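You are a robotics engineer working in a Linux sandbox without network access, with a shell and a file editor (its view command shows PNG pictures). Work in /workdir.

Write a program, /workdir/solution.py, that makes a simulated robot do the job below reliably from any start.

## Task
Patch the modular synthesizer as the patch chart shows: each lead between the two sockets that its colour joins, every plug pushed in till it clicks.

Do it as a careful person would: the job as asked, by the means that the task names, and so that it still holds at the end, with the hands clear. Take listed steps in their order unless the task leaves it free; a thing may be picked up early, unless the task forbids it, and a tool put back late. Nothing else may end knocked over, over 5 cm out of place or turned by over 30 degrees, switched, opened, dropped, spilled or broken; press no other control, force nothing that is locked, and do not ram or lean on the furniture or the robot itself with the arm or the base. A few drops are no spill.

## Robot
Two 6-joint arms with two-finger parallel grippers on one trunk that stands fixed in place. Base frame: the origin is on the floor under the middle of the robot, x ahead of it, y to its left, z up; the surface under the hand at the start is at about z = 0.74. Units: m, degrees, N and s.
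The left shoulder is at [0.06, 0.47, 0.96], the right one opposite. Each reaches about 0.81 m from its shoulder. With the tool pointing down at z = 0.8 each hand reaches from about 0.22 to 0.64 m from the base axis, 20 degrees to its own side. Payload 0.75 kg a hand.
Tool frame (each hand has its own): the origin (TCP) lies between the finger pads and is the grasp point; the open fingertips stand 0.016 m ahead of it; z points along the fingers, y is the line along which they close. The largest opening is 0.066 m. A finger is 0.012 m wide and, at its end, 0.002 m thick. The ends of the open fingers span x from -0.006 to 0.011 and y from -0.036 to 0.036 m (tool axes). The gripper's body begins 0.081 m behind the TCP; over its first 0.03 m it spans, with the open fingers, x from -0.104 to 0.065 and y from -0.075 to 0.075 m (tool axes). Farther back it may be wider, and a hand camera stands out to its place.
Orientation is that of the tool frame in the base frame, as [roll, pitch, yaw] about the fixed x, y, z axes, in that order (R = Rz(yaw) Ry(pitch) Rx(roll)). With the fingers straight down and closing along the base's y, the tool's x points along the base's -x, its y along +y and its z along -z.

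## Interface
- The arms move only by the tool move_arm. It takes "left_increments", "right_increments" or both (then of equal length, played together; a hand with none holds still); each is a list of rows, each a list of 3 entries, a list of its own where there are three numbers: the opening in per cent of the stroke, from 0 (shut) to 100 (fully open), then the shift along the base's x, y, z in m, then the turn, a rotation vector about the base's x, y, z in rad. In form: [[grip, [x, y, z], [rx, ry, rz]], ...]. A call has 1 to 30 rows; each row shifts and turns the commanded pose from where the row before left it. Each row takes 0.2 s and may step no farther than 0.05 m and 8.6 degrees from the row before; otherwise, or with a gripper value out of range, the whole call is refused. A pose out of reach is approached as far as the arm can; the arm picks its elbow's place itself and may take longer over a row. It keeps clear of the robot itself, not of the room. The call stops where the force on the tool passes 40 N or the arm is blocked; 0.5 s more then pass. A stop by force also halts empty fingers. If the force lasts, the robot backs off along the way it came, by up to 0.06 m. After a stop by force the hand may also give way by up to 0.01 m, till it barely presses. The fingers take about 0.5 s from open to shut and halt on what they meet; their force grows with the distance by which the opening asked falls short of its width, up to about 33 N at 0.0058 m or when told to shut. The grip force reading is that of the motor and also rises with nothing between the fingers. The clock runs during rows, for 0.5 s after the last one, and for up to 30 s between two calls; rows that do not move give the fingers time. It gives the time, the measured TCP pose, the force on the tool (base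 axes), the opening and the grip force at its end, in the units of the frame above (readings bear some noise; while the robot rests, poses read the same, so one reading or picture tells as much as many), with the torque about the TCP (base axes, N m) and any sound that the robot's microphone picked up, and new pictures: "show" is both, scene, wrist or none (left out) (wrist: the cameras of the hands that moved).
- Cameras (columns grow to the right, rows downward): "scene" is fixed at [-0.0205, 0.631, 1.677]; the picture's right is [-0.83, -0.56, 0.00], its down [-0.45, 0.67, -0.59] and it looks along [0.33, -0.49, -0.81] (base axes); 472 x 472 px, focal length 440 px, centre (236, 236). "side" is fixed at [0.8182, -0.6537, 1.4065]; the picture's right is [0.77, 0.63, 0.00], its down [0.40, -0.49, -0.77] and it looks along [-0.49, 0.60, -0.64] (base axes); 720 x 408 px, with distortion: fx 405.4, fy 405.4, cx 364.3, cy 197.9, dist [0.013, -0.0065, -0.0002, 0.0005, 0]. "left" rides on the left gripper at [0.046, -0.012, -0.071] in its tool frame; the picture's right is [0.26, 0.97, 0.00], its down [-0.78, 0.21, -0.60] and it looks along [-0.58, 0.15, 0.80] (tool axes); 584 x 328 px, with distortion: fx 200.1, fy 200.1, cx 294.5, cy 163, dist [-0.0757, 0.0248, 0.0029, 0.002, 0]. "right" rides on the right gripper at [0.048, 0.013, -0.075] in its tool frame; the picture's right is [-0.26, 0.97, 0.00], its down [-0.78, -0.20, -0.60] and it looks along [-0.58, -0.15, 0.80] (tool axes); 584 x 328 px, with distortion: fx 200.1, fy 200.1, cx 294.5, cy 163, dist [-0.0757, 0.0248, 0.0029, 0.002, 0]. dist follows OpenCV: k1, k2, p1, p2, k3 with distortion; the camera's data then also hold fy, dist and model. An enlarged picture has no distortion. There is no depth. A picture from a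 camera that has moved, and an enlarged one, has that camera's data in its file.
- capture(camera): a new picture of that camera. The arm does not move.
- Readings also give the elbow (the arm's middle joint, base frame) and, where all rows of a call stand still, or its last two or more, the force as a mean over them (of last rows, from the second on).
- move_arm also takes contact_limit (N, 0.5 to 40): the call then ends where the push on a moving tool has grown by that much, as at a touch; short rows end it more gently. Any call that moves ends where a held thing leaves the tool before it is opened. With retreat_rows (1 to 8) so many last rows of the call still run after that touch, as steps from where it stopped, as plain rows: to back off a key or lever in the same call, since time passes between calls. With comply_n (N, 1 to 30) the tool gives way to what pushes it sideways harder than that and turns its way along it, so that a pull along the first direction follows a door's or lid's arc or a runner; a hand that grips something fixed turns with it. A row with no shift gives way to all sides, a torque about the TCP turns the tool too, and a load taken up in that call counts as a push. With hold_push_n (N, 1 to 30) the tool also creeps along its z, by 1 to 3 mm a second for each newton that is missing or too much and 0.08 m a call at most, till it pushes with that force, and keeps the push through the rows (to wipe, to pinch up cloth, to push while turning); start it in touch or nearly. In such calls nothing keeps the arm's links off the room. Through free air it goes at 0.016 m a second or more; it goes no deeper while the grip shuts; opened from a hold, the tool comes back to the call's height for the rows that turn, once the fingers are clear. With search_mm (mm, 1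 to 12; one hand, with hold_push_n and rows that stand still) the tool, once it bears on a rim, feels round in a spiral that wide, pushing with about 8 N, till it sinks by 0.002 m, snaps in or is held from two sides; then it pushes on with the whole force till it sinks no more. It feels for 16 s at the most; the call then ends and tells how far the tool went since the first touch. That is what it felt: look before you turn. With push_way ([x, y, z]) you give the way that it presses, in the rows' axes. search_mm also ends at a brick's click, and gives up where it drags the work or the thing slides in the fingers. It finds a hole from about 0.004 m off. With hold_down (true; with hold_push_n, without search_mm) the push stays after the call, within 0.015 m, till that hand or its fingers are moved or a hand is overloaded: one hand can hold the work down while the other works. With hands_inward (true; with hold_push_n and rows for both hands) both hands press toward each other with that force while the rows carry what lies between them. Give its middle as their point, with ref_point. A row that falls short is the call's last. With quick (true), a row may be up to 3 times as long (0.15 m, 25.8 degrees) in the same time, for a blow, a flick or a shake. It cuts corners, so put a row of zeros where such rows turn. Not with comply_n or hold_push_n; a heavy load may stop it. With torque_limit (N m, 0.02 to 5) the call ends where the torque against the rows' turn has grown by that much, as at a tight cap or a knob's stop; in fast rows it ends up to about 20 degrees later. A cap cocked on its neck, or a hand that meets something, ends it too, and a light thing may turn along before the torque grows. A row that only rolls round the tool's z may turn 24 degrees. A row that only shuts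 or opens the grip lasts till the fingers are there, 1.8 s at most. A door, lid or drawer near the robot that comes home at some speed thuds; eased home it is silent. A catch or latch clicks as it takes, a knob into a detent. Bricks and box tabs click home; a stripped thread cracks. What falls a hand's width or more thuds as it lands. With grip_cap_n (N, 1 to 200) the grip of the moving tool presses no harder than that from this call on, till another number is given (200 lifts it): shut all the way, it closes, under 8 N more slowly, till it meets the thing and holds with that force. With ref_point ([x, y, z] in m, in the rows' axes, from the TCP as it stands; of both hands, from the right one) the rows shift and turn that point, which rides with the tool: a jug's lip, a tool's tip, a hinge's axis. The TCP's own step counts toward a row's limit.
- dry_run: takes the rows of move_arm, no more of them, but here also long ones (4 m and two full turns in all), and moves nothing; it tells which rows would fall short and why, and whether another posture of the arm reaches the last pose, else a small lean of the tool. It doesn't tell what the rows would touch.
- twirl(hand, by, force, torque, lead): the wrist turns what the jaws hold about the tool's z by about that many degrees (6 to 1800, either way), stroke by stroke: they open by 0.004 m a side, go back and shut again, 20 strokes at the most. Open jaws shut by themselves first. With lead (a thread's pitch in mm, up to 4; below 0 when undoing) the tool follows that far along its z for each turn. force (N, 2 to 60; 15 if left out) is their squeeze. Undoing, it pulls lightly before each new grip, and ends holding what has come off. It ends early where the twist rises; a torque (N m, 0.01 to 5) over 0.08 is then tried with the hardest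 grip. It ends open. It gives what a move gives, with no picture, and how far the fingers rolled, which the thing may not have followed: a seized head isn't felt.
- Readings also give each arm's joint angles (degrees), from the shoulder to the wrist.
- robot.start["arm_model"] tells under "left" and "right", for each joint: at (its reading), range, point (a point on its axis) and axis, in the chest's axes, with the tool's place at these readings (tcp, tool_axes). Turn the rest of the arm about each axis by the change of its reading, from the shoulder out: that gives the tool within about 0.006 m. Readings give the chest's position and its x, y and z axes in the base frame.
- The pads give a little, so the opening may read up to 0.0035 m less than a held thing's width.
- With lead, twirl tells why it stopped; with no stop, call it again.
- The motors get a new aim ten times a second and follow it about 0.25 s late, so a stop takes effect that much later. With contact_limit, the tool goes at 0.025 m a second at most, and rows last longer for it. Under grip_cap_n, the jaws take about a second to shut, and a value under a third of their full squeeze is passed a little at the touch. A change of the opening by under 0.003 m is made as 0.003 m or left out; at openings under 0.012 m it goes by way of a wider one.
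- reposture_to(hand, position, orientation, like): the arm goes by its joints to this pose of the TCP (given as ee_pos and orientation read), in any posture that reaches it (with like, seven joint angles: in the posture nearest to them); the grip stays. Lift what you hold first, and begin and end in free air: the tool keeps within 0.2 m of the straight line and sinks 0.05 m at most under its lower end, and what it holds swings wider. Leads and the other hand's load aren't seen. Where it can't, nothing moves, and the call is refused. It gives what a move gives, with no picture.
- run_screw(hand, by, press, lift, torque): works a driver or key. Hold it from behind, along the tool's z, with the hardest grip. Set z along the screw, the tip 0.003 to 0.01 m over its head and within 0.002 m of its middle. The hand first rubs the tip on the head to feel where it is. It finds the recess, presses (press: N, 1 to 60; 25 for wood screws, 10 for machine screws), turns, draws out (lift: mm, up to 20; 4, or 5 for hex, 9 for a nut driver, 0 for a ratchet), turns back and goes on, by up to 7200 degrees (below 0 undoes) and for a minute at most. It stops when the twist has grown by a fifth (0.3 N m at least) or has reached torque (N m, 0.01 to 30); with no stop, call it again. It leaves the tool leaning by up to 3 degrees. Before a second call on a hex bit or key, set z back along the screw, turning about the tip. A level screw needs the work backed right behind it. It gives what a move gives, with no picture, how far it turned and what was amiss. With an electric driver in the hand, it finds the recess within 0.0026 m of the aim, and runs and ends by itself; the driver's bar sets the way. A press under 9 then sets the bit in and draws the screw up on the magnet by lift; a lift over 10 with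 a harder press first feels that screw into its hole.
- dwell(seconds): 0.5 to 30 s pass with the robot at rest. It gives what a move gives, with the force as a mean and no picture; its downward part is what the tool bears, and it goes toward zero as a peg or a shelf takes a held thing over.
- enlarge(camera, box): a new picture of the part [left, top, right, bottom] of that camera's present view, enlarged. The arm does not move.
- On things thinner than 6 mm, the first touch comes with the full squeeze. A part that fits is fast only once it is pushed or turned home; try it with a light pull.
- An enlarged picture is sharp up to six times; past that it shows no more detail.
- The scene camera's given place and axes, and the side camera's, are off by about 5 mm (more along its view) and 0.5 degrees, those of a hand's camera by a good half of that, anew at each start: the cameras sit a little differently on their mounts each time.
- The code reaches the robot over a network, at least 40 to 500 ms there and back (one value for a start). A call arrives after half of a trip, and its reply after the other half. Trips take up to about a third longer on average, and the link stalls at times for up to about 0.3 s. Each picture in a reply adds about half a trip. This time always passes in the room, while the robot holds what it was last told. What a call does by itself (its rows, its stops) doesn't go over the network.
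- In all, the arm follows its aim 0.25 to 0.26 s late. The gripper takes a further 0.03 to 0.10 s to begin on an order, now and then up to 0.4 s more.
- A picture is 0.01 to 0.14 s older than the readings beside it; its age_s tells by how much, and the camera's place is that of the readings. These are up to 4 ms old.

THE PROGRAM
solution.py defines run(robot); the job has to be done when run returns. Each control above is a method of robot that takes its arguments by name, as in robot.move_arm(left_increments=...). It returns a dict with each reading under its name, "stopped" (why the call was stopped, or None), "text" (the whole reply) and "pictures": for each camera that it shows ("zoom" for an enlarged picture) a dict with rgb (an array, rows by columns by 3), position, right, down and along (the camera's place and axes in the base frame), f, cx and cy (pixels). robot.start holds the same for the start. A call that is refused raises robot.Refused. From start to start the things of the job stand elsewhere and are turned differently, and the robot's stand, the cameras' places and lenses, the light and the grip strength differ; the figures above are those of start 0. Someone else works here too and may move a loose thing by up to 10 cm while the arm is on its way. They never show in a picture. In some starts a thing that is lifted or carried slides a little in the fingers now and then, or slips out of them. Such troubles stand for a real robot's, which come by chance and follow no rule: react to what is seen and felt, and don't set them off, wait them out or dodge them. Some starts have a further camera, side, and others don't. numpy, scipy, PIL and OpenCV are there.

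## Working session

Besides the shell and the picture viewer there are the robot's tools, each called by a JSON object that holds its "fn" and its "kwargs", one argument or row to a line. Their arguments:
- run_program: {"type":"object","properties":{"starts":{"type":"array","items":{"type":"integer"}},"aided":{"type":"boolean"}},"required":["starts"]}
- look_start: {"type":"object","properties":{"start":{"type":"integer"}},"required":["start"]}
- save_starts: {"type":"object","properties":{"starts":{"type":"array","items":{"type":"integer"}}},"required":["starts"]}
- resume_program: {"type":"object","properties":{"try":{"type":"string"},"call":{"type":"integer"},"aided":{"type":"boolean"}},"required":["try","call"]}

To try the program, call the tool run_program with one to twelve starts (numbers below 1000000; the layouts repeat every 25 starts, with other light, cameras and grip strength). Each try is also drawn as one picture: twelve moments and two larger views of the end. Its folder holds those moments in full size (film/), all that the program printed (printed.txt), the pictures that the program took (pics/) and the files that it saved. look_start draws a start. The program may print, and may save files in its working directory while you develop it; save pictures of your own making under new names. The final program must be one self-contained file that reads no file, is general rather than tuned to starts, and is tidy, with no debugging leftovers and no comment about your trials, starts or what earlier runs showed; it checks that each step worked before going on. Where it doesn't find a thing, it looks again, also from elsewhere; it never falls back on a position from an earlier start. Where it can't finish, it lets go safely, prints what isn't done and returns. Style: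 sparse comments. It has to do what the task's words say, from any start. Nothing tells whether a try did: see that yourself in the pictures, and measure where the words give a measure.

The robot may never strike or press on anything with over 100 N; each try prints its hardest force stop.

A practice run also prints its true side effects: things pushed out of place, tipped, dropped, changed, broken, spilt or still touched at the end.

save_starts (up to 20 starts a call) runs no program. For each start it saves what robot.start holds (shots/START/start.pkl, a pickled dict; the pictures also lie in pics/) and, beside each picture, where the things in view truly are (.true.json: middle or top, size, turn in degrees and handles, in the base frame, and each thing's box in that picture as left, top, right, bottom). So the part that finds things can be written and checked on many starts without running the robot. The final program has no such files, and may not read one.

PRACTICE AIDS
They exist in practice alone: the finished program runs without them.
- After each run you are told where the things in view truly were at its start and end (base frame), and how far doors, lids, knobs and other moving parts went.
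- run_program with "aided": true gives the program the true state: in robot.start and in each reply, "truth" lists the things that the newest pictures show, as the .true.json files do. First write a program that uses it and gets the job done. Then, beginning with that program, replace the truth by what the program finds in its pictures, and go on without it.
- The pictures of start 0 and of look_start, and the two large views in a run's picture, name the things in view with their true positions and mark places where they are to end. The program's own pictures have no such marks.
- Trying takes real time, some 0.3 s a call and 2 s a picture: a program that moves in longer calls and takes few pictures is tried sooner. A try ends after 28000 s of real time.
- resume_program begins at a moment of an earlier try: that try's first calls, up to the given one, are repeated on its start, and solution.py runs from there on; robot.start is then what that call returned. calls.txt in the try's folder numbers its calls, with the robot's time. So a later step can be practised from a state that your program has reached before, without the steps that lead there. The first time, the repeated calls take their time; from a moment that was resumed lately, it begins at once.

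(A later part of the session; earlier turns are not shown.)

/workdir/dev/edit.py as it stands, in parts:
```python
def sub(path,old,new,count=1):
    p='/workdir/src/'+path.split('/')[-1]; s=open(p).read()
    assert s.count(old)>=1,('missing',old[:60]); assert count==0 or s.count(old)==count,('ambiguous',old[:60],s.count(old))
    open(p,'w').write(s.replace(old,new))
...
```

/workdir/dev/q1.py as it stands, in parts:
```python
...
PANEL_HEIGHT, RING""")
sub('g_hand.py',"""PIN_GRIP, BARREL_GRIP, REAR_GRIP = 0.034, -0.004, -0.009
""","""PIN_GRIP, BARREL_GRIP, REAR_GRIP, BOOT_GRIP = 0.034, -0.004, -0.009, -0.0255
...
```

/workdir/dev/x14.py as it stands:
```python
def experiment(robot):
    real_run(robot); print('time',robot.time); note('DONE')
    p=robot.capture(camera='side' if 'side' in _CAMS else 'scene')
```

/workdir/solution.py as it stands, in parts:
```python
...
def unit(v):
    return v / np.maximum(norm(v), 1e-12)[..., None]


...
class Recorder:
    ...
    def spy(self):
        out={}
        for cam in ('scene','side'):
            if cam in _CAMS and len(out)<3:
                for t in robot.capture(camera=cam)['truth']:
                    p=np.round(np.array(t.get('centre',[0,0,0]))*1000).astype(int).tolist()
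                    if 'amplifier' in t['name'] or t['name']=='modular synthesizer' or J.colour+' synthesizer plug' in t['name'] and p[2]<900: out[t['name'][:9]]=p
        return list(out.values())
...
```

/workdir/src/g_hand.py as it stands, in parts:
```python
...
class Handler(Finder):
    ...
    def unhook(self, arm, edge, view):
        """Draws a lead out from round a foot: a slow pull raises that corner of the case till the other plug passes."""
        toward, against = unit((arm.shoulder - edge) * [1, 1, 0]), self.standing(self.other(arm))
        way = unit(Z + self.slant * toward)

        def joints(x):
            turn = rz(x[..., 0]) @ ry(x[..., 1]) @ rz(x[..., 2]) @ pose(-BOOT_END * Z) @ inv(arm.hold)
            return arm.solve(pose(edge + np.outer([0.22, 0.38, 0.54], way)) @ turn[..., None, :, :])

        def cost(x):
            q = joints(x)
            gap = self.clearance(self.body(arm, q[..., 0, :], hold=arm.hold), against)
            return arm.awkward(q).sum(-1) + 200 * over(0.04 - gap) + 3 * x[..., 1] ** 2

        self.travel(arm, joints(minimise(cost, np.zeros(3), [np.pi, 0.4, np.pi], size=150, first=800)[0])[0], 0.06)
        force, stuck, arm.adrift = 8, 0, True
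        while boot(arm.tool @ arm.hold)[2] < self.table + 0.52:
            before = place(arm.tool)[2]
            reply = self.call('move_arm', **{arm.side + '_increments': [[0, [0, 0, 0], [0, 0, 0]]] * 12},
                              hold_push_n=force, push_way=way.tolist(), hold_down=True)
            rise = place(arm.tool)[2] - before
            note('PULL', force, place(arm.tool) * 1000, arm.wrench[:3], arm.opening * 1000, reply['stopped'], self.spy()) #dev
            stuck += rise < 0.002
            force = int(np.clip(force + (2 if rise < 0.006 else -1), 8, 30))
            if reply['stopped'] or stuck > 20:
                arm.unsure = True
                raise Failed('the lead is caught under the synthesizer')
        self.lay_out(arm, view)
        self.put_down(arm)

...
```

```bash
cd /workdir/dev; python3 - <<'E'
from edit import *
sub('g_hand.py',"way = unit(Z + self.slant * toward)","way = unit(Z + 0.35 * toward)")
sub('g_hand.py',", reply['stopped'], self.spy()) #dev",", reply['stopped']) #dev")
E
cat edit.py | head -20; cd ..; python3 dev/build.py dev/x14.py; grep -n "slant\|spy" solution.py; cat dev/harness.py
```

```text
def sub(path,old,new,count=1):
    p='/workdir/src/'+path.split('/')[-1]; s=open(p).read()
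    assert s.count(old)>=1,('missing',old[:60]); assert count==0 or s.count(old)==count,('ambiguous',old[:60],s.count(old))
    open(p,'w').write(s.replace(old,new))
def cut(path,first,nxt,new):
    p='/workdir/src/'+path.split('/')[-1]; s=open(p).read(); assert s.count(first)==1,('first',first,s.count(first))
    a=s.index(first); b=s.index(nxt,a+1) if nxt else len(s); open(p,'w').write(s[:a]+new+s[b:])
2019 lines
716:            slant = abs(unit(np.cross(along, place(ring) - place(view.pose))) @ across)
717:            width, offset = np.median(counts[counts > 2]) * step ** 2 / 0.002 * slant, steps[cable].mean(0) @ across


# ======== development harness ========
import pickle, time, traceback, os
np.set_printoptions(precision=2, suppress=True, linewidth=220)


def _pack(reply):
    out = dict(reply)
    out['pictures'] = {k: dict(p, rgb=cv2.imencode('.png', np.ascontiguousarray(p['rgb']))[1]) for k, p in reply.get('pictures', {}).items()}
    return out


class Recorder:
    def __init__(self, robot):
        self.inner, self.start, self.Refused, self.n, self.time = robot, robot.start, robot.Refused, globals().get('FIRST', 0), 0
        self.file = open('log.pkl', 'wb'); pickle.dump(dict(_pack(robot.start), first=self.n), self.file)
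        self.last = robot.start

    def __getattr__(self, name):
        def call(**k):
            r = getattr(self.inner, name)(**k); self.n += 1
            pickle.dump((name, k, _pack(r)), self.file); self.file.flush()
            self.time = r.get('time', self.time); self.last = r
            x = [l for l in r['text'].split('\n') if not l.startswith(('left_', 'right_', 'chest', 'time', 'left joints', 'right joints', 'truth'))]
            if x and name == 'move_arm': note('#', r['stopped'], [l[:400] for l in x])
            return r
        return call


_REC = [None]
def note(*a):
    r = _REC[0]
    line = ' '.join([('[%d %.0fs]' % (r.n, r.time)) if r else ''] + [('%.2f' % x) if isinstance(x, float) else str(x) for x in a])
    with open('notes.txt', 'a') as f: f.write(line + '\n')
    if os.environ.get('ECHO'): print(line)


def checkpoint(job):
    if not hasattr(job.robot, 'file'): return
    r = job.robot; job.robot = None
    pickle.dump({k: v for k, v in job.__dict__.items()} if False else _plain(job), open('state_%d.pkl' % r.n, 'wb')); job.robot = r
    note('checkpoint')


def _plain(x, memo=None):
    memo = {} if memo is None else memo
    if id(x) in memo: return memo[id(x)]
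    if type(x).__module__ == Rig.__module__:
        out = memo[id(x)] = {'__class__': type(x).__name__}
        out.update({k: _plain(v, memo) for k, v in x.__dict__.items() if k != 'rgb'}); return out
    if isinstance(x, list): return [_plain(v, memo) for v in x]
    if isinstance(x, dict): return {k: _plain(v, memo) for k, v in x.items()}
    return x


def _rich(x, memo):
    if id(x) in memo: return memo[id(x)]
    if isinstance(x, dict) and '__class__' in x:
        out = memo[id(x)] = object.__new__(globals()[x['__class__']])
        out.__dict__.update({k: _rich(v, memo) for k, v in x.items() if k != '__class__'}); return out
    if isinstance(x, list): return [_rich(v, memo) for v in x]
    if isinstance(x, dict): return {k: _rich(v, memo) for k, v in x.items()}
    return x


def restore(path, robot):
    job = _rich(pickle.load(open(path, 'rb')), {}); job.robot = robot
    return job


def snap(job, point, half=0.2):
    if not hasattr(job.robot, 'file'): return
    """Outside pictures for the developer."""
    for cam in (['side'] if 'side' in _CAMS else ['scene']):
        v = View(_CAMS[cam], camera_pose(_CAMS[cam])); u = v.project(np.array([point]))[0]; r = v.f[0] * half / norm(point - place(v.pose))
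        box = np.r_[np.clip(u - r, 0, v.size - 10), np.clip(u + r, 10, v.size)].astype(int).tolist()
        p = job.robot.enlarge(camera=cam, box=box)['pictures']['zoom']
        cv2.imwrite('snap_%03d_%s.jpg' % (job.robot.n, cam), p['rgb'][..., ::-1])


_CAMS = {}
def run(robot):
    _REC[0] = rec = robot if type(robot).__name__ in ('Replay', 'Sim') else Recorder(robot)
    _CAMS.update(robot.start['pictures'] if 'CAMS' not in globals() else CAMS)
    try:
        experiment(rec)
    except Exception:
        note(traceback.format_exc()); print(traceback.format_exc().split('\n')[-2])
```

{"fn": "run_program", "kwargs": {
  "starts": [125,126,127,133,135,136,138,139,140,142,144,145],
  "aided": true
}}

```text
start 125: the program ran to its end; ended at 1133 s after 504 calls; force stops 0; side effects: none; picture: runs/028_start125/film.png
truly, at the start (base frame, m): red synthesizer lead middle [0.341, -0.21, 0.743]; red synthesizer plug middle [0.489, -0.205, 0.747], turned 83.0 degrees; red synthesizer plug middle [0.484, -0.249, 0.747], turned 83.0 degrees; yellow synthesizer lead middle [0.291, 0.439, 0.743]; yellow synthesizer plug middle [0.44, 0.432, 0.747], turned 79.0 degrees; yellow synthesizer plug middle [0.431, 0.389, 0.747], turned 79.0 degrees; blue synthesizer lead middle [0.431, -0.393, 0.743]; blue synthesizer plug middle [0.549, -0.302, 0.747], turned 119.0 degrees; blue synthesizer plug middle [0.57, -0.341, 0.747], turned 119.0 degrees; green synthesizer lead middle [0.381, 0.549, 0.743]; green synthesizer plug middle [0.529, 0.534, 0.747], turned 76.0 degrees; green synthesizer plug middle [0.518, 0.491, 0.747], turned 76.0 degrees; orange synthesizer lead middle [0.414, 0.32, 0.743]; orange synthesizer plug middle [0.561, 0.301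, 0.747], turned 74.0 degrees; orange synthesizer plug middle [0.549, 0.259, 0.747], turned 74.0 degrees; modular envelope knob middle [0.487, -0.044, 0.807], turned to -0.0 degrees (shut -135.0, open 135.0)
truly, at the end (base frame, m): red synthesizer lead middle [0.436, 0.057, 0.859]; red synthesizer plug middle [0.465, 0.157, 0.808], turned 15.0 degrees; red synthesizer plug middle [0.459, 0.092, 0.808], turned -159.0 degrees; yellow synthesizer lead middle [0.4, 0.077, 0.836]; yellow synthesizer plug middle [0.419, 0.162, 0.808], turned 64.0 degrees; yellow synthesizer plug middle [0.446, -0.04, 0.808], turned -15.0 degrees; blue synthesizer lead middle [0.379, 0.0, 0.837]; blue synthesizer plug middle [0.453, 0.026, 0.808], turned -170.0 degrees; blue synthesizer plug middle [0.367, 0.1, 0.808], turned 124.0 degrees; green synthesizer lead middle [0.455, 0.025, 0.863]; green synthesizer plug middle [0.44, -0.106, 0.808], turned 64.0 degrees; green synthesizer plug middle [0.361, 0.035, 0.808], turned -1.0 degrees; orange synthesizer lead middle [0.346, -0.048, 0.913]; orange synthesizer plug middle [0.4, -0.036, 0.808], turned -16.0 degrees; orange synthesizer plug middle [0.394, -0.101, 0.808], turned -177.0 degrees; modular keys knob middle [0.506, 0.153, 0.807], turned to 0.0 degrees (shut -135.0, open 135.0)
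truly, parts that move: modular envelope knob turns from -135 (shut) to 135 (open) degrees: -0 at the start, -0 to -0 on the way, 0 at the end; modular keys knob turns from -135 (shut) to 135 (open) degrees: -0 at the start, -0 to -0 on the way, 0 at the end; modular oscillator knob turns from -135 (shut) to 135 (open) degrees: -0 at the start, -0 to -0 on the way, 0 at the end; modular amplifier knob turns from -135 (shut) to 135 (open) degrees: -0 at the start, -0 to -0 on the way, 0 at the end; modular filter knob turns from -135 (shut) to 135 (open) degrees: -0 at the start, -0 to -0 on the way, -0 at the end
All leads are patched.
time 1132.6

start 126: the program ran to its end; ended at 2470 s after 1064 calls; force stops 4, the hardest at 47 N; side effects: none; picture: runs/028_start126/film.png
truly, at the start (base frame, m): red synthesizer lead middle [0.472, -0.308, 0.743]; red synthesizer plug middle [0.62, -0.292, 0.747], turned 87.0 degrees; red synthesizer plug middle [0.618, -0.336, 0.747], turned 87.0 degrees; yellow synthesizer lead middle [0.478, 0.256, 0.743]; yellow synthesizer plug middle [0.607, 0.33, 0.747], turned 111.0 degrees; yellow synthesizer plug middle [0.623, 0.289, 0.747], turned 111.0 degrees; blue synthesizer lead middle [0.445, -0.504, 0.743]; blue synthesizer plug middle [0.569, -0.421, 0.747], turned 115.0 degrees; blue synthesizer plug middle [0.587, -0.461, 0.747], turned 115.0 degrees; green synthesizer lead middle [0.514, 0.512, 0.743]; green synthesizer plug middle [0.652, 0.456, 0.747], turned 59.0 degrees; green synthesizer plug middle [0.629, 0.418, 0.747], turned 59.0 degrees; orange synthesizer lead middle [0.385, 0.153, 0.743]; orange synthesizer plug middle [0.529, 0.19, 0.747], turned 96.0 degrees; orange synthesizer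 plug middle [0.534, 0.146, 0.747], turned 96.0 degrees; modular synthesizer middle [0.502, -0.073, 0.771], turned -81.0 degrees
truly, at the end (base frame, m): red synthesizer lead middle [0.554, -0.038, 0.864]; red synthesizer plug middle [0.493, 0.046, 0.808], turned -40.0 degrees; red synthesizer plug middle [0.5, -0.02, 0.808], turned 37.0 degrees; yellow synthesizer lead middle [0.409, -0.043, 0.854]; yellow synthesizer plug middle [0.514, -0.151, 0.808], turned -36.0 degrees; yellow synthesizer plug middle [0.447, 0.041, 0.808], turned -165.0 degrees; blue synthesizer lead middle [0.439, -0.13, 0.839]; blue synthesizer plug middle [0.507, -0.086, 0.809], turned 130.0 degrees; blue synthesizer plug middle [0.409, -0.03, 0.808], turned 114.0 degrees; green synthesizer lead middle [0.411, -0.186, 0.83]; green synthesizer plug middle [0.416, -0.095, 0.808], turned -31.0 degrees; green synthesizer plug middle [0.521, -0.217, 0.809], turned -178.0 degrees; orange synthesizer lead middle [0.44, -0.355, 0.781]; orange synthesizer plug middle [0.484, -0.466, 0.747], turned 148.0 degrees; orange synthesizer plug middle [0.432, -0.138, 0.809], turned 141.0 degrees; modular amplifier knob middle [0.562, -0.213, 0.807], turned to -0.0 degrees (shut -135.0, open 135.0)
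truly, parts that move: modular amplifier knob turns from -135 (shut) to 135 (open) degrees: -0 at the start, -0 to -0 on the way, -0 at the end; modular keys knob turns from -135 (shut) to 135 (open) degrees: -0 at the start, -0 to -0 on the way, -0 at the end; modular oscillator knob turns from -135 (shut) to 135 (open) degrees: -0 at the start, -0 to -0 on the way, -0 at the end; modular envelope knob turns from -135 (shut) to 135 (open) degrees: -0 at the start, -0 to -0 on the way, -0 at the end; modular filter knob turns from -135 (shut) to 135 (open) degrees: -0 at the start, -0 to -0 on the way, -0 at the end
green lead: the right arm fell short: stopped in row 11 (right hand): the force on the tool passed its limit at 40 N (the readings are from after the stop); the commanded pose is now the measured one
green lead: the right arm fell short: stopped in row 9 (right hand): the force on the tool passed its limit at 40 N (the readings are from after the stop); the commanded pose is now the measured one
green lead: the right arm fell short: stopped in row 9 (right hand): the force on the tool passed its limit at 40 N (the readings are from after the stop); the commanded pose is now the measured one
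orange lead: the pin did not find its socket
orange lead: the pin did not find its socket
orange lead: the pin did not find its socket
orange lead: the right arm fell short: stopped in row 5 (right hand): the force on the tool passed its limit at 47 N (the readings are from after the stop); the commanded pose is now the measured one
orange lead: the pin did not find its socket
orange lead: the pin did not find its socket
orange lead: the pin did not find its socket
Stopped: it takes too long.
Not patched: orange.
time 2468.9

start 127: the program ran to its end; ended at 1047 s after 473 calls; force stops 0; side effects: none; picture: runs/028_start127/film.png
truly, at the start (base frame, m): red synthesizer lead middle [0.323, -0.287, 0.743]; red synthesizer plug middle [0.465, -0.238, 0.747], turned 103.0 degrees; red synthesizer plug middle [0.468, -0.28, 0.747], turned 96.0 degrees; yellow synthesizer lead middle [0.462, 0.332, 0.743]; yellow synthesizer plug middle [0.608, 0.359, 0.747], turned 92.0 degrees; yellow synthesizer plug middle [0.609, 0.315, 0.747], turned 92.0 degrees; blue synthesizer lead middle [0.34, -0.343, 0.744]; blue synthesizer plug middle [0.487, -0.391, 0.747], turned 62.0 degrees; blue synthesizer plug middle [0.455, -0.426, 0.747], turned 71.0 degrees; green synthesizer lead middle [0.342, 0.565, 0.743]; green synthesizer plug middle [0.476, 0.501, 0.747], turned 56.0 degrees; green synthesizer plug middle [0.452, 0.464, 0.747], turned 56.0 degrees; orange synthesizer lead middle [0.466, 0.244, 0.743]; orange synthesizer plug middle [0.612, 0.266, 0.747], turned 90.0 degrees; orange synthesizer plug middle [0.613, 0.222, 0.747], turned 90.0 degrees; modular synthesizer middle [0.459, -0.001, 0.771], turned -85.0 degrees
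truly, at the end (base frame, m): red synthesizer lead middle [0.488, 0.024, 0.852]; red synthesizer plug middle [0.469, 0.132, 0.808], turned -41.0 degrees; red synthesizer plug middle [0.475, 0.067, 0.808], turned -56.0 degrees; yellow synthesizer lead middle [0.384, 0.042, 0.856]; yellow synthesizer plug middle [0.487, -0.065, 0.808], turned -23.0 degrees; yellow synthesizer plug middle [0.423, 0.128, 0.808], turned -117.0 degrees; blue synthesizer lead middle [0.409, -0.04, 0.829]; blue synthesizer plug middle [0.481, 0.001, 0.808], turned -162.0 degrees; blue synthesizer plug middle [0.383, 0.058, 0.808], turned 93.0 degrees; green synthesizer lead middle [0.48, 0.001, 0.852]; green synthesizer plug middle [0.493, -0.13, 0.808], turned 61.0 degrees; green synthesizer plug middle [0.389, -0.007, 0.808], turned -7.0 degrees; orange synthesizer lead middle [0.502, -0.042, 0.854]; orange synthesizer plug middle [0.441, -0.069, 0.808], turned 51.0 degrees; orange synthesizer plug middle [0.447, -0.135, 0.808], turned 13.0 degrees; modular keys knob middle [0.51, 0.136, 0.807], turned to -0.0 degrees (shut -135.0, open 135.0)
truly, parts that move: modular keys knob turns from -135 (shut) to 135 (open) degrees: -0 at the start, -0 to -0 on the way, -0 at the end; modular oscillator knob turns from -135 (shut) to 135 (open) degrees: -0 at the start, -0 to -0 on the way, -0 at the end; modular amplifier knob turns from -135 (shut) to 135 (open) degrees: -0 at the start, -0 to -0 on the way, -0 at the end; modular envelope knob turns from -135 (shut) to 135 (open) degrees: -0 at the start, -0 to -0 on the way, 0 at the end; modular filter knob turns from -135 (shut) to 135 (open) degrees: 0 at the start, 0 to 0 on the way, 0 at the end
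All leads are patched.
time 1047.0

start 133: the program ran to its end; ended at 1194 s after 531 calls; force stops 0; side effects: none; picture: runs/028_start133/film.png
truly, at the start (base frame, m): red synthesizer lead middle [0.428, -0.375, 0.744]; red synthesizer plug middle [0.573, -0.343, 0.747], turned 95.0 degrees; red synthesizer plug middle [0.574, -0.388, 0.747], turned 92.0 degrees; yellow synthesizer lead middle [0.37, 0.276, 0.743]; yellow synthesizer plug middle [0.518, 0.281, 0.747], turned 84.0 degrees; yellow synthesizer plug middle [0.514, 0.237, 0.747], turned 84.0 degrees; blue synthesizer lead middle [0.351, -0.412, 0.743]; blue synthesizer plug middle [0.494, -0.438, 0.748], turned 71.0 degrees; blue synthesizer plug middle [0.486, -0.479, 0.747], turned 72.0 degrees; green synthesizer lead middle [0.292, 0.409, 0.743]; green synthesizer plug middle [0.44, 0.416, 0.747], turned 85.0 degrees; green synthesizer plug middle [0.436, 0.373, 0.747], turned 85.0 degrees; orange synthesizer lead middle [0.354, 0.132, 0.743]; orange synthesizer plug middle [0.498, 0.166, 0.747], turned 95.0 degrees; orange synthesizer plug middle [0.502, 0.122, 0.747], turned 95.0 degrees; modular synthesizer middle [0.519, -0.103, 0.771], turned -78.0 degrees
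truly, at the end (base frame, m): red synthesizer lead middle [0.513, -0.08, 0.855]; red synthesizer plug middle [0.527, -0.034, 0.808], turned 140.0 degrees; red synthesizer plug middle [0.514, 0.03, 0.808], turned 137.0 degrees; yellow synthesizer lead middle [0.447, -0.063, 0.847]; yellow synthesizer plug middle [0.554, -0.164, 0.808], turned -28.0 degrees; yellow synthesizer plug middle [0.469, 0.021, 0.808], turned -150.0 degrees; blue synthesizer lead middle [0.562, -0.088, 0.854]; blue synthesizer plug middle [0.541, -0.099, 0.808], turned 140.0 degrees; blue synthesizer plug middle [0.437, -0.053, 0.808], turned -166.0 degrees; green synthesizer lead middle [0.553, -0.105, 0.892]; green synthesizer plug middle [0.567, -0.228, 0.808], turned 54.0 degrees; green synthesizer plug middle [0.45, -0.117, 0.808], turned -16.0 degrees; orange synthesizer lead middle [0.527, -0.137, 0.898]; orange synthesizer plug middle [0.509, -0.173, 0.808], turned -27.0 degrees; orange synthesizer plug middle [0.522, -0.238, 0.809], turned 106.0 degrees; modular amplifier knob middle [0.607, -0.22, 0.807], turned to -0.0 degrees (shut -135.0, open 135.0)
truly, parts that move: modular amplifier knob turns from -135 (shut) to 135 (open) degrees: -0 at the start, -0 to -0 on the way, -0 at the end; modular keys knob turns from -135 (shut) to 135 (open) degrees: -0 at the start, -0 to -0 on the way, -0 at the end; modular oscillator knob turns from -135 (shut) to 135 (open) degrees: -0 at the start, -0 to -0 on the way, -0 at the end; modular envelope knob turns from -135 (shut) to 135 (open) degrees: -0 at the start, -0 to -0 on the way, -0 at the end; modular filter knob turns from -135 (shut) to 135 (open) degrees: -0 at the start, -0 to -0 on the way, 0 at the end
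All leads are patched.
time 1193.6

start 135: the program ran to its end; ended at 1238 s after 510 calls; force stops 0; side effects: none; picture: runs/028_start135/film.png
truly, at the start (base frame, m): red synthesizer lead middle [0.451, -0.266, 0.743]; red synthesizer plug middle [0.597, -0.244, 0.747], turned 90.0 degrees; red synthesizer plug middle [0.597, -0.289, 0.747], turned 90.0 degrees; yellow synthesizer lead middle [0.285, 0.329, 0.743]; yellow synthesizer plug middle [0.428, 0.368, 0.747], turned 97.0 degrees; yellow synthesizer plug middle [0.433, 0.325, 0.747], turned 97.0 degrees; blue synthesizer lead middle [0.41, -0.434, 0.743]; blue synthesizer plug middle [0.533, -0.351, 0.747], turned 115.0 degrees; blue synthesizer plug middle [0.552, -0.391, 0.747], turned 115.0 degrees; green synthesizer lead middle [0.355, 0.421, 0.743]; green synthesizer plug middle [0.491, 0.479, 0.747], turned 105.0 degrees; green synthesizer plug middle [0.502, 0.436, 0.747], turned 105.0 degrees; orange synthesizer lead middle [0.402, 0.297, 0.743]; orange synthesizer plug middle [0.551, 0.316, 0.747], turned 71.0 degrees; orange synthesizer plug middle [0.537, 0.274, 0.747], turned 71.0 degrees; modular amplifier knob middle [0.574, -0.132, 0.807], turned to -0.0 degrees (shut -135.0, open 135.0)
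truly, at the end (base frame, m): red synthesizer lead middle [0.481, 0.062, 0.905]; red synthesizer plug middle [0.532, 0.132, 0.808], turned -13.0 degrees; red synthesizer plug middle [0.532, 0.066, 0.808], turned -160.0 degrees; yellow synthesizer lead middle [0.454, 0.037, 0.837]; yellow synthesizer plug middle [0.486, 0.132, 0.808], turned 41.0 degrees; yellow synthesizer plug middle [0.532, -0.066, 0.808], turned -20.0 degrees; blue synthesizer lead middle [0.459, -0.027, 0.827]; blue synthesizer plug middle [0.532, 0.0, 0.809], turned -166.0 degrees; blue synthesizer plug middle [0.44, 0.066, 0.809], turned 102.0 degrees; green synthesizer lead middle [0.434, -0.098, 0.828]; green synthesizer plug middle [0.44, -0.001, 0.808], turned -14.0 degrees; green synthesizer plug middle [0.532, -0.132, 0.809], turned 153.0 degrees; orange synthesizer lead middle [0.537, -0.042, 0.847]; orange synthesizer plug middle [0.487, -0.066, 0.808], turned -17.0 degrees; orange synthesizer plug middle [0.486, -0.132, 0.808], turned 159.0 degrees; modular keys knob middle [0.573, 0.132, 0.807], turned to -0.0 degrees (shut -135.0, open 135.0)
truly, parts that move: modular amplifier knob turns from -135 (shut) to 135 (open) degrees: -0 at the start, -0 to -0 on the way, -0 at the end; modular keys knob turns from -135 (shut) to 135 (open) degrees: -0 at the start, -0 to -0 on the way, -0 at the end; modular oscillator knob turns from -135 (shut) to 135 (open) degrees: -0 at the start, -0 to -0 on the way, -0 at the end; modular envelope knob turns from -135 (shut) to 135 (open) degrees: -0 at the start, -0 to -0 on the way, -0 at the end; modular filter knob turns from -135 (shut) to 135 (open) degrees: -0 at the start, -0 to -0 on the way, 0 at the end
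All leads are patched.
time 1237.2

start 136: the program ran to its end; ended at 1260 s after 496 calls; force stops 0; side effects: none; picture: runs/028_start136/film.png
truly, at the start (base frame, m): red synthesizer lead middle [0.395, -0.345, 0.743]; red synthesizer plug middle [0.508, -0.253, 0.747], turned 118.0 degrees; red synthesizer plug middle [0.534, -0.288, 0.747], turned 123.0 degrees; yellow synthesizer lead middle [0.268, 0.423, 0.743]; yellow synthesizer plug middle [0.401, 0.358, 0.747], turned 55.0 degrees; yellow synthesizer plug middle [0.376, 0.321, 0.747], turned 55.0 degrees; blue synthesizer lead middle [0.359, -0.357, 0.745]; blue synthesizer plug middle [0.505, -0.388, 0.748], turned 70.0 degrees; blue synthesizer plug middle [0.484, -0.437, 0.747], turned 68.0 degrees; green synthesizer lead middle [0.419, 0.493, 0.743]; green synthesizer plug middle [0.558, 0.44, 0.747], turned 61.0 degrees; green synthesizer plug middle [0.537, 0.402, 0.747], turned 61.0 degrees; orange synthesizer lead middle [0.34, 0.28, 0.743]; orange synthesizer plug middle [0.488, 0.29, 0.747], turned 85.0 degrees; orange synthesizer plug middle [0.485, 0.246, 0.747], turned 85.0 degrees; modular envelope knob middle [0.518, -0.046, 0.807], turned to -0.0 degrees (shut -135.0, open 135.0)
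truly, at the end (base frame, m): red synthesizer lead middle [0.504, 0.049, 0.843]; red synthesizer plug middle [0.465, 0.082, 0.809], turned -158.0 degrees; red synthesizer plug middle [0.459, 0.148, 0.808], turned 123.0 degrees; yellow synthesizer lead middle [0.396, 0.083, 0.866]; yellow synthesizer plug middle [0.413, 0.144, 0.808], turned 147.0 degrees; yellow synthesizer plug middle [0.477, -0.049, 0.808], turned -32.0 degrees; blue synthesizer lead middle [0.372, 0.033, 0.829]; blue synthesizer plug middle [0.373, 0.074, 0.808], turned 105.0 degrees; blue synthesizer plug middle [0.471, 0.016, 0.808], turned -161.0 degrees; green synthesizer lead middle [0.481, 0.005, 0.858]; green synthesizer plug middle [0.483, -0.115, 0.808], turned 178.0 degrees; green synthesizer plug middle [0.379, 0.008, 0.808], turned -11.0 degrees; orange synthesizer lead middle [0.412, -0.021, 0.896]; orange synthesizer plug middle [0.431, -0.054, 0.808], turned -19.0 degrees; orange synthesizer plug middle [0.437, -0.119, 0.808], turned -170.0 degrees; modular keys knob middle [0.5, 0.152, 0.807], turned to -0.0 degrees (shut -135.0, open 135.0)
truly, parts that move: modular envelope knob turns from -135 (shut) to 135 (open) degrees: -0 at the start, -0 to -0 on the way, 0 at the end; modular keys knob turns from -135 (shut) to 135 (open) degrees: -0 at the start, -0 to -0 on the way, -0 at the end; modular oscillator knob turns from -135 (shut) to 135 (open) degrees: -0 at the start, -0 to -0 on the way, 0 at the end; modular amplifier knob turns from -135 (shut) to 135 (open) degrees: -0 at the start, -0 to -0 on the way, -0 at the end; modular filter knob turns from -135 (shut) to 135 (open) degrees: -0 at the start, -0 to -0 on the way, 0 at the end
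All leads are patched.
time 1258.9

start 138: the program ran to its end; ended at 1337 s after 639 calls; force stops 0; side effects: none; picture: runs/028_start138/film.png
truly, at the start (base frame, m): red synthesizer lead middle [0.407, -0.204, 0.743]; red synthesizer plug middle [0.547, -0.154, 0.747], turned 101.0 degrees; red synthesizer plug middle [0.555, -0.198, 0.747], turned 101.0 degrees; yellow synthesizer lead middle [0.488, 0.452, 0.743]; yellow synthesizer plug middle [0.635, 0.425, 0.747], turned 70.0 degrees; yellow synthesizer plug middle [0.619, 0.383, 0.747], turned 72.0 degrees; blue synthesizer lead middle [0.3, -0.335, 0.743]; blue synthesizer plug middle [0.429, -0.262, 0.747], turned 111.0 degrees; blue synthesizer plug middle [0.445, -0.303, 0.747], turned 111.0 degrees; green synthesizer lead middle [0.396, 0.494, 0.744]; green synthesizer plug middle [0.513, 0.582, 0.747], turned 120.0 degrees; green synthesizer plug middle [0.541, 0.537, 0.747], turned 107.0 degrees; orange synthesizer lead middle [0.28, 0.294, 0.743]; orange synthesizer plug middle [0.391, 0.393, 0.747], turned 123.0 degrees; orange synthesizer plug middle [0.415, 0.356, 0.747], turned 123.0 degrees; modular synthesizer middle [0.48, 0.107, 0.771], turned -95.0 degrees
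truly, at the end (base frame, m): red synthesizer lead middle [0.55, 0.134, 0.84]; red synthesizer plug middle [0.508, 0.171, 0.808], turned -148.0 degrees; red synthesizer plug middle [0.514, 0.236, 0.808], turned 132.0 degrees; yellow synthesizer lead middle [0.534, 0.183, 0.842]; yellow synthesizer plug middle [0.497, 0.039, 0.808], turned -13.0 degrees; yellow synthesizer plug middle [0.468, 0.24, 0.808], turned -177.0 degrees; blue synthesizer lead middle [0.415, 0.106, 0.84]; blue synthesizer plug middle [0.416, 0.178, 0.808], turned 53.0 degrees; blue synthesizer plug middle [0.502, 0.105, 0.808], turned -158.0 degrees; green synthesizer lead middle [0.375, 0.034, 0.857]; green synthesizer plug middle [0.491, -0.027, 0.808], turned -16.0 degrees; green synthesizer plug middle [0.41, 0.113, 0.808], turned -134.0 degrees; orange synthesizer lead middle [0.377, 0.029, 0.88]; orange synthesizer plug middle [0.451, 0.043, 0.808], turned -11.0 degrees; orange synthesizer plug middle [0.445, -0.023, 0.808], turned -144.0 degrees; modular keys knob middle [0.554, 0.233, 0.807], turned to 0.0 degrees (shut -135.0, open 135.0)
truly, parts that move: modular keys knob turns from -135 (shut) to 135 (open) degrees: -0 at the start, -0 to -0 on the way, 0 at the end; modular oscillator knob turns from -135 (shut) to 135 (open) degrees: -0 at the start, -0 to -0 on the way, 0 at the end; modular amplifier knob turns from -135 (shut) to 135 (open) degrees: -0 at the start, -0 to -0 on the way, 0 at the end; modular envelope knob turns from -135 (shut) to 135 (open) degrees: -0 at the start, -0 to -0 on the way, 0 at the end; modular filter knob turns from -135 (shut) to 135 (open) degrees: -0 at the start, -0 to -0 on the way, 0 at the end
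green lead: the plug does not stand in its socket
All leads are patched.
time 1336.5

start 139: the program ran to its end; ended at 1162 s after 500 calls; force stops 0; side effects: none; picture: runs/028_start139/film.png
truly, at the start (base frame, m): red synthesizer lead middle [0.311, -0.316, 0.743]; red synthesizer plug middle [0.455, -0.353, 0.747], turned 67.0 degrees; red synthesizer plug middle [0.438, -0.394, 0.747], turned 67.0 degrees; yellow synthesizer lead middle [0.415, 0.251, 0.743]; yellow synthesizer plug middle [0.557, 0.289, 0.747], turned 100.0 degrees; yellow synthesizer plug middle [0.564, 0.246, 0.747], turned 97.0 degrees; blue synthesizer lead middle [0.412, -0.479, 0.743]; blue synthesizer plug middle [0.561, -0.468, 0.747], turned 86.0 degrees; blue synthesizer plug middle [0.557, -0.512, 0.747], turned 86.0 degrees; green synthesizer lead middle [0.3, 0.334, 0.743]; green synthesizer plug middle [0.439, 0.386, 0.747], turned 102.0 degrees; green synthesizer plug middle [0.448, 0.343, 0.747], turned 102.0 degrees; orange synthesizer lead middle [0.331, 0.179, 0.743]; orange synthesizer plug middle [0.478, 0.207, 0.747], turned 94.0 degrees; orange synthesizer plug middle [0.478, 0.162, 0.747], turned 90.0 degrees; modular keys knob middle [0.483, 0.048, 0.807], turned to -0.0 degrees (shut -135.0, open 135.0)
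truly, at the end (base frame, m): red synthesizer lead middle [0.396, 0.041, 0.834]; red synthesizer plug middle [0.444, 0.036, 0.809], turned -18.0 degrees; red synthesizer plug middle [0.462, -0.027, 0.808], turned -169.0 degrees; yellow synthesizer lead middle [0.407, -0.029, 0.846]; yellow synthesizer plug middle [0.4, 0.024, 0.808], turned 85.0 degrees; yellow synthesizer plug middle [0.499, -0.154, 0.808], turned -25.0 degrees; blue synthesizer lead middle [0.409, -0.145, 0.831]; blue synthesizer plug middle [0.374, -0.052, 0.808], turned -141.0 degrees; blue synthesizer plug middle [0.48, -0.09, 0.808], turned 123.0 degrees; green synthesizer lead middle [0.486, -0.092, 0.849]; green synthesizer plug middle [0.517, -0.217, 0.808], turned 70.0 degrees; green synthesizer plug middle [0.392, -0.116, 0.808], turned 11.0 degrees; orange synthesizer lead middle [0.444, -0.13, 0.893]; orange synthesizer plug middle [0.454, -0.167, 0.808], turned -43.0 degrees; orange synthesizer plug middle [0.473, -0.23, 0.808], turned -163.0 degrees; modular amplifier knob middle [0.556, -0.206, 0.807], turned to 0.0 degrees (shut -135.0, open 135.0)
truly, parts that move: modular keys knob turns from -135 (shut) to 135 (open) degrees: -0 at the start, -0 to -0 on the way, 0 at the end; modular amplifier knob turns from -135 (shut) to 135 (open) degrees: -0 at the start, -0 to -0 on the way, 0 at the end; modular oscillator knob turns from -135 (shut) to 135 (open) degrees: -0 at the start, -0 to -0 on the way, 0 at the end; modular envelope knob turns from -135 (shut) to 135 (open) degrees: -0 at the start, -0 to -0 on the way, -0 at the end; modular filter knob turns from -135 (shut) to 135 (open) degrees: -0 at the start, -0 to -0 on the way, 0 at the end
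All leads are patched.
time 1161.5

start 140: the program ran to its end; ended at 1185 s after 564 calls; force stops 0; side effects: none; picture: runs/028_start140/film.png
truly, at the start (base frame, m): red synthesizer lead middle [0.386, -0.233, 0.743]; red synthesizer plug middle [0.531, -0.202, 0.747], turned 94.0 degrees; red synthesizer plug middle [0.533, -0.246, 0.747], turned 94.0 degrees; yellow synthesizer lead middle [0.467, 0.351, 0.743]; yellow synthesizer plug middle [0.588, 0.436, 0.747], turned 112.0 degrees; yellow synthesizer plug middle [0.608, 0.398, 0.747], turned 117.0 degrees; blue synthesizer lead middle [0.283, -0.345, 0.743]; blue synthesizer plug middle [0.418, -0.284, 0.747], turned 106.0 degrees; blue synthesizer plug middle [0.431, -0.326, 0.747], turned 106.0 degrees; green synthesizer lead middle [0.355, 0.517, 0.743]; green synthesizer plug middle [0.496, 0.565, 0.747], turned 100.0 degrees; green synthesizer plug middle [0.504, 0.521, 0.747], turned 100.0 degrees; orange synthesizer lead middle [0.383, 0.326, 0.747]; orange synthesizer plug middle [0.532, 0.319, 0.748], turned 74.0 degrees; orange synthesizer plug middle [0.522, 0.275, 0.748], turned 82.0 degrees; modular synthesizer middle [0.472, 0.039, 0.771], turned -74.0 degrees
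truly, at the end (base frame, m): red synthesizer lead middle [0.489, 0.057, 0.844]; red synthesizer plug middle [0.476, 0.108, 0.808], turned 148.0 degrees; red synthesizer plug middle [0.458, 0.171, 0.809], turned 141.0 degrees; yellow synthesizer lead middle [0.508, 0.124, 0.834]; yellow synthesizer plug middle [0.511, -0.019, 0.812], turned -13.0 degrees; yellow synthesizer plug middle [0.414, 0.159, 0.808], turned 175.0 degrees; blue synthesizer lead middle [0.408, -0.006, 0.832]; blue synthesizer plug middle [0.493, 0.045, 0.808], turned -165.0 degrees; blue synthesizer plug middle [0.387, 0.083, 0.808], turned 108.0 degrees; green synthesizer lead middle [0.5, 0.044, 0.856]; green synthesizer plug middle [0.529, -0.083, 0.808], turned 70.0 degrees; green synthesizer plug middle [0.405, 0.02, 0.808], turned -6.0 degrees; orange synthesizer lead middle [0.509, 0.014, 0.867]; orange synthesizer plug middle [0.484, -0.095, 0.808], turned 70.0 degrees; orange synthesizer plug middle [0.467, -0.031, 0.808], turned -13.0 degrees; modular keys knob middle [0.497, 0.183, 0.807], turned to -0.0 degrees (shut -135.0, open 135.0)
truly, parts that move: modular keys knob turns from -135 (shut) to 135 (open) degrees: -0 at the start, -0 to -0 on the way, -0 at the end; modular oscillator knob turns from -135 (shut) to 135 (open) degrees: -0 at the start, -0 to -0 on the way, 0 at the end; modular envelope knob turns from -135 (shut) to 135 (open) degrees: -0 at the start, -0 to -0 on the way, -0 at the end; modular amplifier knob turns from -135 (shut) to 135 (open) degrees: -0 at the start, -0 to -0 on the way, 0 at the end; modular filter knob turns from -135 (shut) to 135 (open) degrees: -0 at the start, -0 to -0 on the way, 0 at the end
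All leads are patched.
time 1185.3

start 142: the program ran to its end; ended at 1268 s after 512 calls; force stops 0; side effects: none; picture: runs/028_start142/film.png
truly, at the start (base frame, m): red synthesizer lead middle [0.367, -0.388, 0.743]; red synthesizer plug middle [0.51, -0.346, 0.747], turned 98.0 degrees; red synthesizer plug middle [0.516, -0.39, 0.747], turned 98.0 degrees; yellow synthesizer lead middle [0.435, 0.24, 0.743]; yellow synthesizer plug middle [0.58, 0.272, 0.747], turned 94.0 degrees; yellow synthesizer plug middle [0.583, 0.228, 0.747], turned 94.0 degrees; blue synthesizer lead middle [0.491, -0.464, 0.743]; blue synthesizer plug middle [0.634, -0.426, 0.747], turned 97.0 degrees; blue synthesizer plug middle [0.64, -0.47, 0.747], turned 97.0 degrees; green synthesizer lead middle [0.29, 0.354, 0.743]; green synthesizer plug middle [0.428, 0.409, 0.747], turned 103.0 degrees; green synthesizer plug middle [0.438, 0.367, 0.747], turned 103.0 degrees; orange synthesizer lead middle [0.401, 0.131, 0.743]; orange synthesizer plug middle [0.539, 0.187, 0.747], turned 103.0 degrees; orange synthesizer plug middle [0.549, 0.144, 0.747], turned 103.0 degrees; modular amplifier knob middle [0.467, -0.249, 0.807], turned to -0.0 degrees (shut -135.0, open 135.0)
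truly, at the end (base frame, m): red synthesizer lead middle [0.532, -0.061, 0.827]; red synthesizer plug middle [0.488, 0.017, 0.808], turned -163.0 degrees; red synthesizer plug middle [0.473, -0.047, 0.808], turned 166.0 degrees; yellow synthesizer lead middle [0.376, -0.045, 0.849]; yellow synthesizer plug middle [0.443, 0.028, 0.808], turned 82.0 degrees; yellow synthesizer plug middle [0.443, -0.176, 0.808], turned -2.0 degrees; blue synthesizer lead middle [0.359, -0.114, 0.829]; blue synthesizer plug middle [0.458, -0.111, 0.808], turned 113.0 degrees; blue synthesizer plug middle [0.383, -0.026, 0.808], turned 132.0 degrees; green synthesizer lead middle [0.351, -0.192, 0.837]; green synthesizer plug middle [0.368, -0.09, 0.808], turned 6.0 degrees; green synthesizer plug middle [0.428, -0.24, 0.808], turned -176.0 degrees; orange synthesizer lead middle [0.317, -0.171, 0.855]; orange synthesizer plug middle [0.383, -0.229, 0.808], turned 86.0 degrees; orange synthesizer plug middle [0.398, -0.165, 0.808], turned 166.0 degrees; modular amplifier knob middle [0.467, -0.249, 0.807], turned to 0.0 degrees (shut -135.0, open 135.0)
truly, parts that move: modular amplifier knob turns from -135 (shut) to 135 (open) degrees: -0 at the start, -0 to -0 on the way, 0 at the end; modular oscillator knob turns from -135 (shut) to 135 (open) degrees: -0 at the start, -0 to -0 on the way, 0 at the end; modular envelope knob turns from -135 (shut) to 135 (open) degrees: -0 at the start, -0 to -0 on the way, 0 at the end; modular filter knob turns from -135 (shut) to 135 (open) degrees: -0 at the start, -0 to -0 on the way, 0 at the end; modular keys knob turns from -135 (shut) to 135 (open) degrees: 0 at the start, 0 to 0 on the way, 0 at the end
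All leads are patched.
time 1266.9

start 144: the program ran to its end; ended at 1202 s after 589 calls; force stops 0; side effects: none; picture: runs/028_start144/film.png
truly, at the start (base frame, m): red synthesizer lead middle [0.368, -0.329, 0.743]; red synthesizer plug middle [0.497, -0.257, 0.747], turned 110.0 degrees; red synthesizer plug middle [0.513, -0.299, 0.747], turned 110.0 degrees; yellow synthesizer lead middle [0.321, 0.426, 0.744]; yellow synthesizer plug middle [0.46, 0.38, 0.748], turned 61.0 degrees; yellow synthesizer plug middle [0.443, 0.337, 0.747], turned 63.0 degrees; blue synthesizer lead middle [0.434, -0.412, 0.743]; blue synthesizer plug middle [0.572, -0.358, 0.747], turned 103.0 degrees; blue synthesizer plug middle [0.582, -0.401, 0.747], turned 103.0 degrees; green synthesizer lead middle [0.437, 0.429, 0.743]; green synthesizer plug middle [0.584, 0.459, 0.747], turned 94.0 degrees; green synthesizer plug middle [0.584, 0.416, 0.747], turned 94.0 degrees; orange synthesizer lead middle [0.393, 0.277, 0.743]; orange synthesizer plug middle [0.541, 0.285, 0.747], turned 85.0 degrees; orange synthesizer plug middle [0.537, 0.241, 0.747], turned 85.0 degrees; modular amplifier knob middle [0.494, -0.15, 0.807], turned to -0.0 degrees (shut -135.0, open 135.0)
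truly, at the end (base frame, m): red synthesizer lead middle [0.481, 0.023, 0.865]; red synthesizer plug middle [0.528, 0.115, 0.808], turned 6.0 degrees; red synthesizer plug middle [0.51, 0.051, 0.808], turned -160.0 degrees; yellow synthesizer lead middle [0.542, 0.055, 0.839]; yellow synthesizer plug middle [0.473, -0.075, 0.808], turned -22.0 degrees; yellow synthesizer plug middle [0.484, 0.128, 0.808], turned 151.0 degrees; blue synthesizer lead middle [0.409, -0.025, 0.838]; blue synthesizer plug middle [0.492, -0.012, 0.808], turned -172.0 degrees; blue synthesizer plug middle [0.421, 0.077, 0.808], turned 111.0 degrees; green synthesizer lead middle [0.489, -0.013, 0.861]; green synthesizer plug middle [0.455, -0.139, 0.808], turned 93.0 degrees; green synthesizer plug middle [0.403, 0.013, 0.808], turned -10.0 degrees; orange synthesizer lead middle [0.464, -0.028, 0.874]; orange synthesizer plug middle [0.411, -0.126, 0.808], turned 99.0 degrees; orange synthesizer plug middle [0.429, -0.063, 0.809], turned -18.0 degrees; modular amplifier knob middle [0.495, -0.15, 0.807], turned to -0.0 degrees (shut -135.0, open 135.0)
truly, parts that move: modular amplifier knob turns from -135 (shut) to 135 (open) degrees: -0 at the start, -0 to -0 on the way, -0 at the end; modular oscillator knob turns from -135 (shut) to 135 (open) degrees: -0 at the start, -0 to -0 on the way, 0 at the end; modular envelope knob turns from -135 (shut) to 135 (open) degrees: -0 at the start, -0 to -0 on the way, 0 at the end; modular keys knob turns from -135 (shut) to 135 (open) degrees: -0 at the start, -0 to -0 on the way, -0 at the end; modular filter knob turns from -135 (shut) to 135 (open) degrees: -0 at the start, -0 to -0 on the way, -0 at the end
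All leads are patched.
time 1202.0

start 145: the program ran to its end; ended at 1585 s after 674 calls; force stops 1, the hardest at 40 N; side effects: none; picture: runs/028_start145/film.png
truly, at the start (base frame, m): red synthesizer lead middle [0.328, -0.27, 0.743]; red synthesizer plug middle [0.463, -0.209, 0.747], turned 106.0 degrees; red synthesizer plug middle [0.475, -0.251, 0.747], turned 106.0 degrees; yellow synthesizer lead middle [0.46, 0.4, 0.745]; yellow synthesizer plug middle [0.602, 0.437, 0.747], turned 98.0 degrees; yellow synthesizer plug middle [0.609, 0.396, 0.747], turned 94.0 degrees; blue synthesizer lead middle [0.509, -0.291, 0.743]; blue synthesizer plug middle [0.642, -0.223, 0.747], turned 109.0 degrees; blue synthesizer plug middle [0.656, -0.265, 0.747], turned 109.0 degrees; green synthesizer lead middle [0.546, 0.526, 0.743]; green synthesizer plug middle [0.694, 0.531, 0.747], turned 83.0 degrees; green synthesizer plug middle [0.689, 0.487, 0.747], turned 83.0 degrees; orange synthesizer lead middle [0.485, 0.377, 0.743]; orange synthesizer plug middle [0.623, 0.321, 0.747], turned 60.0 degrees; orange synthesizer plug middle [0.6, 0.283, 0.747], turned 61.0 degrees; modular synthesizer middle [0.496, 0.046, 0.771], turned -95.0 degrees
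truly, at the end (base frame, m): red synthesizer lead middle [0.56, 0.071, 0.842]; red synthesizer plug middle [0.523, 0.11, 0.808], turned -156.0 degrees; red synthesizer plug middle [0.529, 0.176, 0.808], turned 120.0 degrees; yellow synthesizer lead middle [0.566, 0.112, 0.844]; yellow synthesizer plug middle [0.512, -0.021, 0.808], turned -39.0 degrees; yellow synthesizer plug middle [0.483, 0.18, 0.808], turned 152.0 degrees; blue synthesizer lead middle [0.433, 0.02, 0.832]; blue synthesizer plug middle [0.517, 0.044, 0.808], turned 125.0 degrees; blue synthesizer plug middle [0.431, 0.118, 0.808], turned 127.0 degrees; green synthesizer lead middle [0.418, -0.049, 0.84]; green synthesizer plug middle [0.426, 0.052, 0.808], turned 108.0 degrees; green synthesizer plug middle [0.506, -0.087, 0.808], turned -84.0 degrees; orange synthesizer lead middle [0.518, 0.015, 0.869]; orange synthesizer plug middle [0.46, -0.083, 0.809], turned 49.0 degrees; orange synthesizer plug middle [0.466, -0.018, 0.808], turned 2.0 degrees; modular keys knob middle [0.57, 0.172, 0.807], turned to -0.0 degrees (shut -135.0, open 135.0)
truly, parts that move: modular keys knob turns from -135 (shut) to 135 (open) degrees: -0 at the start, -0 to -0 on the way, -0 at the end; modular oscillator knob turns from -135 (shut) to 135 (open) degrees: -0 at the start, -0 to -0 on the way, -0 at the end; modular amplifier knob turns from -135 (shut) to 135 (open) degrees: -0 at the start, -0 to -0 on the way, -0 at the end; modular envelope knob turns from -135 (shut) to 135 (open) degrees: -0 at the start, -0 to -0 on the way, -0 at the end; modular filter knob turns from -135 (shut) to 135 (open) degrees: -0 at the start, -0 to -0 on the way, 0 at the end
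green lead: the plug cannot be passed on as the left hand holds it
green lead: the left arm fell short: stopped in row 1 (left hand): the force on the tool passed its limit at 40 N (the readings are from after the stop); the commanded pose is now the measured one
All leads are patched.
time 1584.5
```

```bash
cd /workdir/dev; cat g.sh; W=170 ./g.sh 028_start140 0 999 'press|rebound|stands|sweep|cable|TROUB|on plug|stalled|down' | sed -n 1,400p | awk 'NR>=1' | grep -n "" | sed -n 28,75p
```

```text
#!/bin/bash
# g.sh RUN from to pattern : only the notes that match
awk -v a=${2:-0} -v b=${3:-99999} '{n=substr($1,2)+0; if (n>=a && n<=b) print}' /workdir/runs/$1/notes.txt | grep -E "$4" | sed 's/  */ /g; s/\[ /[/g' | cut -c1-${W:-170}
28:[230 506s] down [1.46 0.52 29.47] [0.4 0.3 4.7]
29:[231 509s] press 2.50 [-0.17 0.39 22.48] [-0.1 -0.4 2.8] 3
30:[232 512s] press 7 [-0.76 0.69 14.99] [0.9 -1.4 5. ] 3
31:[233 515s] press 12 [-0.5 0.63 10.91] [-1.3 1.6 18.1] 3
32:[234 518s] press 17 [-0.89 1.02 1.23] [0.9 -0.9 16.2] 4
33:[235 520s] rebound -0.10 17
34:[288 624s] down [1.84 0.81 31.39] [3.4 1.9 6. ]
35:[289 627s] press 2.50 [2.3 1.75 30.94] [0.3 -1.2 8.4] 4
36:[291 628s] stalled [0.88 0.54 -1.45]
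37:[299 644s] down [0.75 0.96 29.48] [5.6 6.4 -0.3]
38:[300 646s] press 2.50 [-0.54 -0.09 18.16] [-0.7 -1.6 2.6] 4
39:[301 650s] press 7 [-0.02 0.23 9.65] [2. 0.9 7.8] 4
40:[302 652s] press 12 [-0.24 0.18 2.07] [-3.6 -3.3 11.5] 4
41:[303 656s] press 17 [0.22 0.55 0.34] [-5.2 -4.6 21.7] 4
42:[304 658s] press 20 [0.67 0.88 -0.11] [-2.3 -0.9 26.8] 4
43:[305 662s] press 23 [0.55 0.92 -1.27] [0.1 -0.1 28.3] 4
44:[306 664s] press 25 [0.97 1.22 -1.87] [-0.7 -1.9 30.4] 4
45:[307 666s] rebound 0.52 25
46:[314 675s] stands (3, 0) [0.88 0.27 -5.6 ] 1.57 False
47:[317 680s] on plug 5.50
48:[318 683s] press 6 [1.44 1.4 9.54] [-1.3 0.7 11.8] 4
49:[319 686s] press 14 [0.96 2.01 8.16] [-3.8 -2.4 18.2] 4
50:[320 689s] press 20 [0.98 2.29 7.95] [1.3 0.1 26.6] 4
51:[321 692s] press 25 [1.09 2.3 7.65] [-3.2 -2.1 30.4] 4
52:[322 695s] press 29 [0.97 2.42 6.98] [0.3 0.1 34.4] 4
53:[323 698s] press 32 [0.98 2.18 6.26] [0.8 -0.1 36.1] 5
54:[324 700s] rebound 3.25 32
55:[359 767s] down [1.04 -0.64 29.59] [-1. 0.1 8.3]
56:[360 770s] press 2.50 [0.14 0.34 23.59] [0.5 -1.2 1.7] 5
57:[361 773s] press 7 [-1.98 0.84 14.29] [0.8 -1.3 2.3] 5
58:[362 776s] press 12 [-1.46 0.67 6.71] [2.5 -2.2 11.5] 5
59:[363 779s] press 17 [-1.32 0.61 0.33] [-1.6 0.7 17. ] 6
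60:[364 780s] rebound -0.10 17
61:[413 878s] down [0.29 0.27 26.2 ] [0.7 1.8 2.6]
62:[414 882s] press 2.50 [-0.24 -0.21 18.52] [-2.1 -1.6 3.2] 6
63:[415 884s] press 7 [-1.07 -0. 11.57] [-1.1 -2.4 8.5] 6
64:[416 888s] press 12 [-0.14 0.38 9.27] [-2.9 -3.2 19.5] 6
65:[417 891s] press 17 [0.09 0.47 8.16] [-2.3 -4.3 24.6] 6
66:[418 894s] press 20 [-0.57 -0.47 -1.96] [1.7 4.4 21.7] 7
67:[419 895s] rebound 0.30 20
68:[447 952s] down [-0.12 0.58 29.64] [0.3 -0.6 5.9]
69:[448 955s] press 2.50 [-1.32 -0.46 20.8 ] [0.3 -0.2 4.1] 7
70:[449 958s] press 7 [-1.76 -0.84 12.72] [-2.8 -1.6 6.8] 7
71:[450 961s] press 12 [-0.22 -0.77 10.9 ] [-0.3 -1.5 18.7] 7
72:[451 964s] press 17 [-0.3 -0.35 9.43] [-3.3 -3. 23.5] 7
73:[452 967s] press 20 [-1.17 -1.29 -1.4 ] [-2.9 -2.8 18.9] 8
74:[453 969s] rebound 0.77 20
75:[505 1074s] down [-0.1 -0.54 27.35] [0. -0.5 2. ]
```

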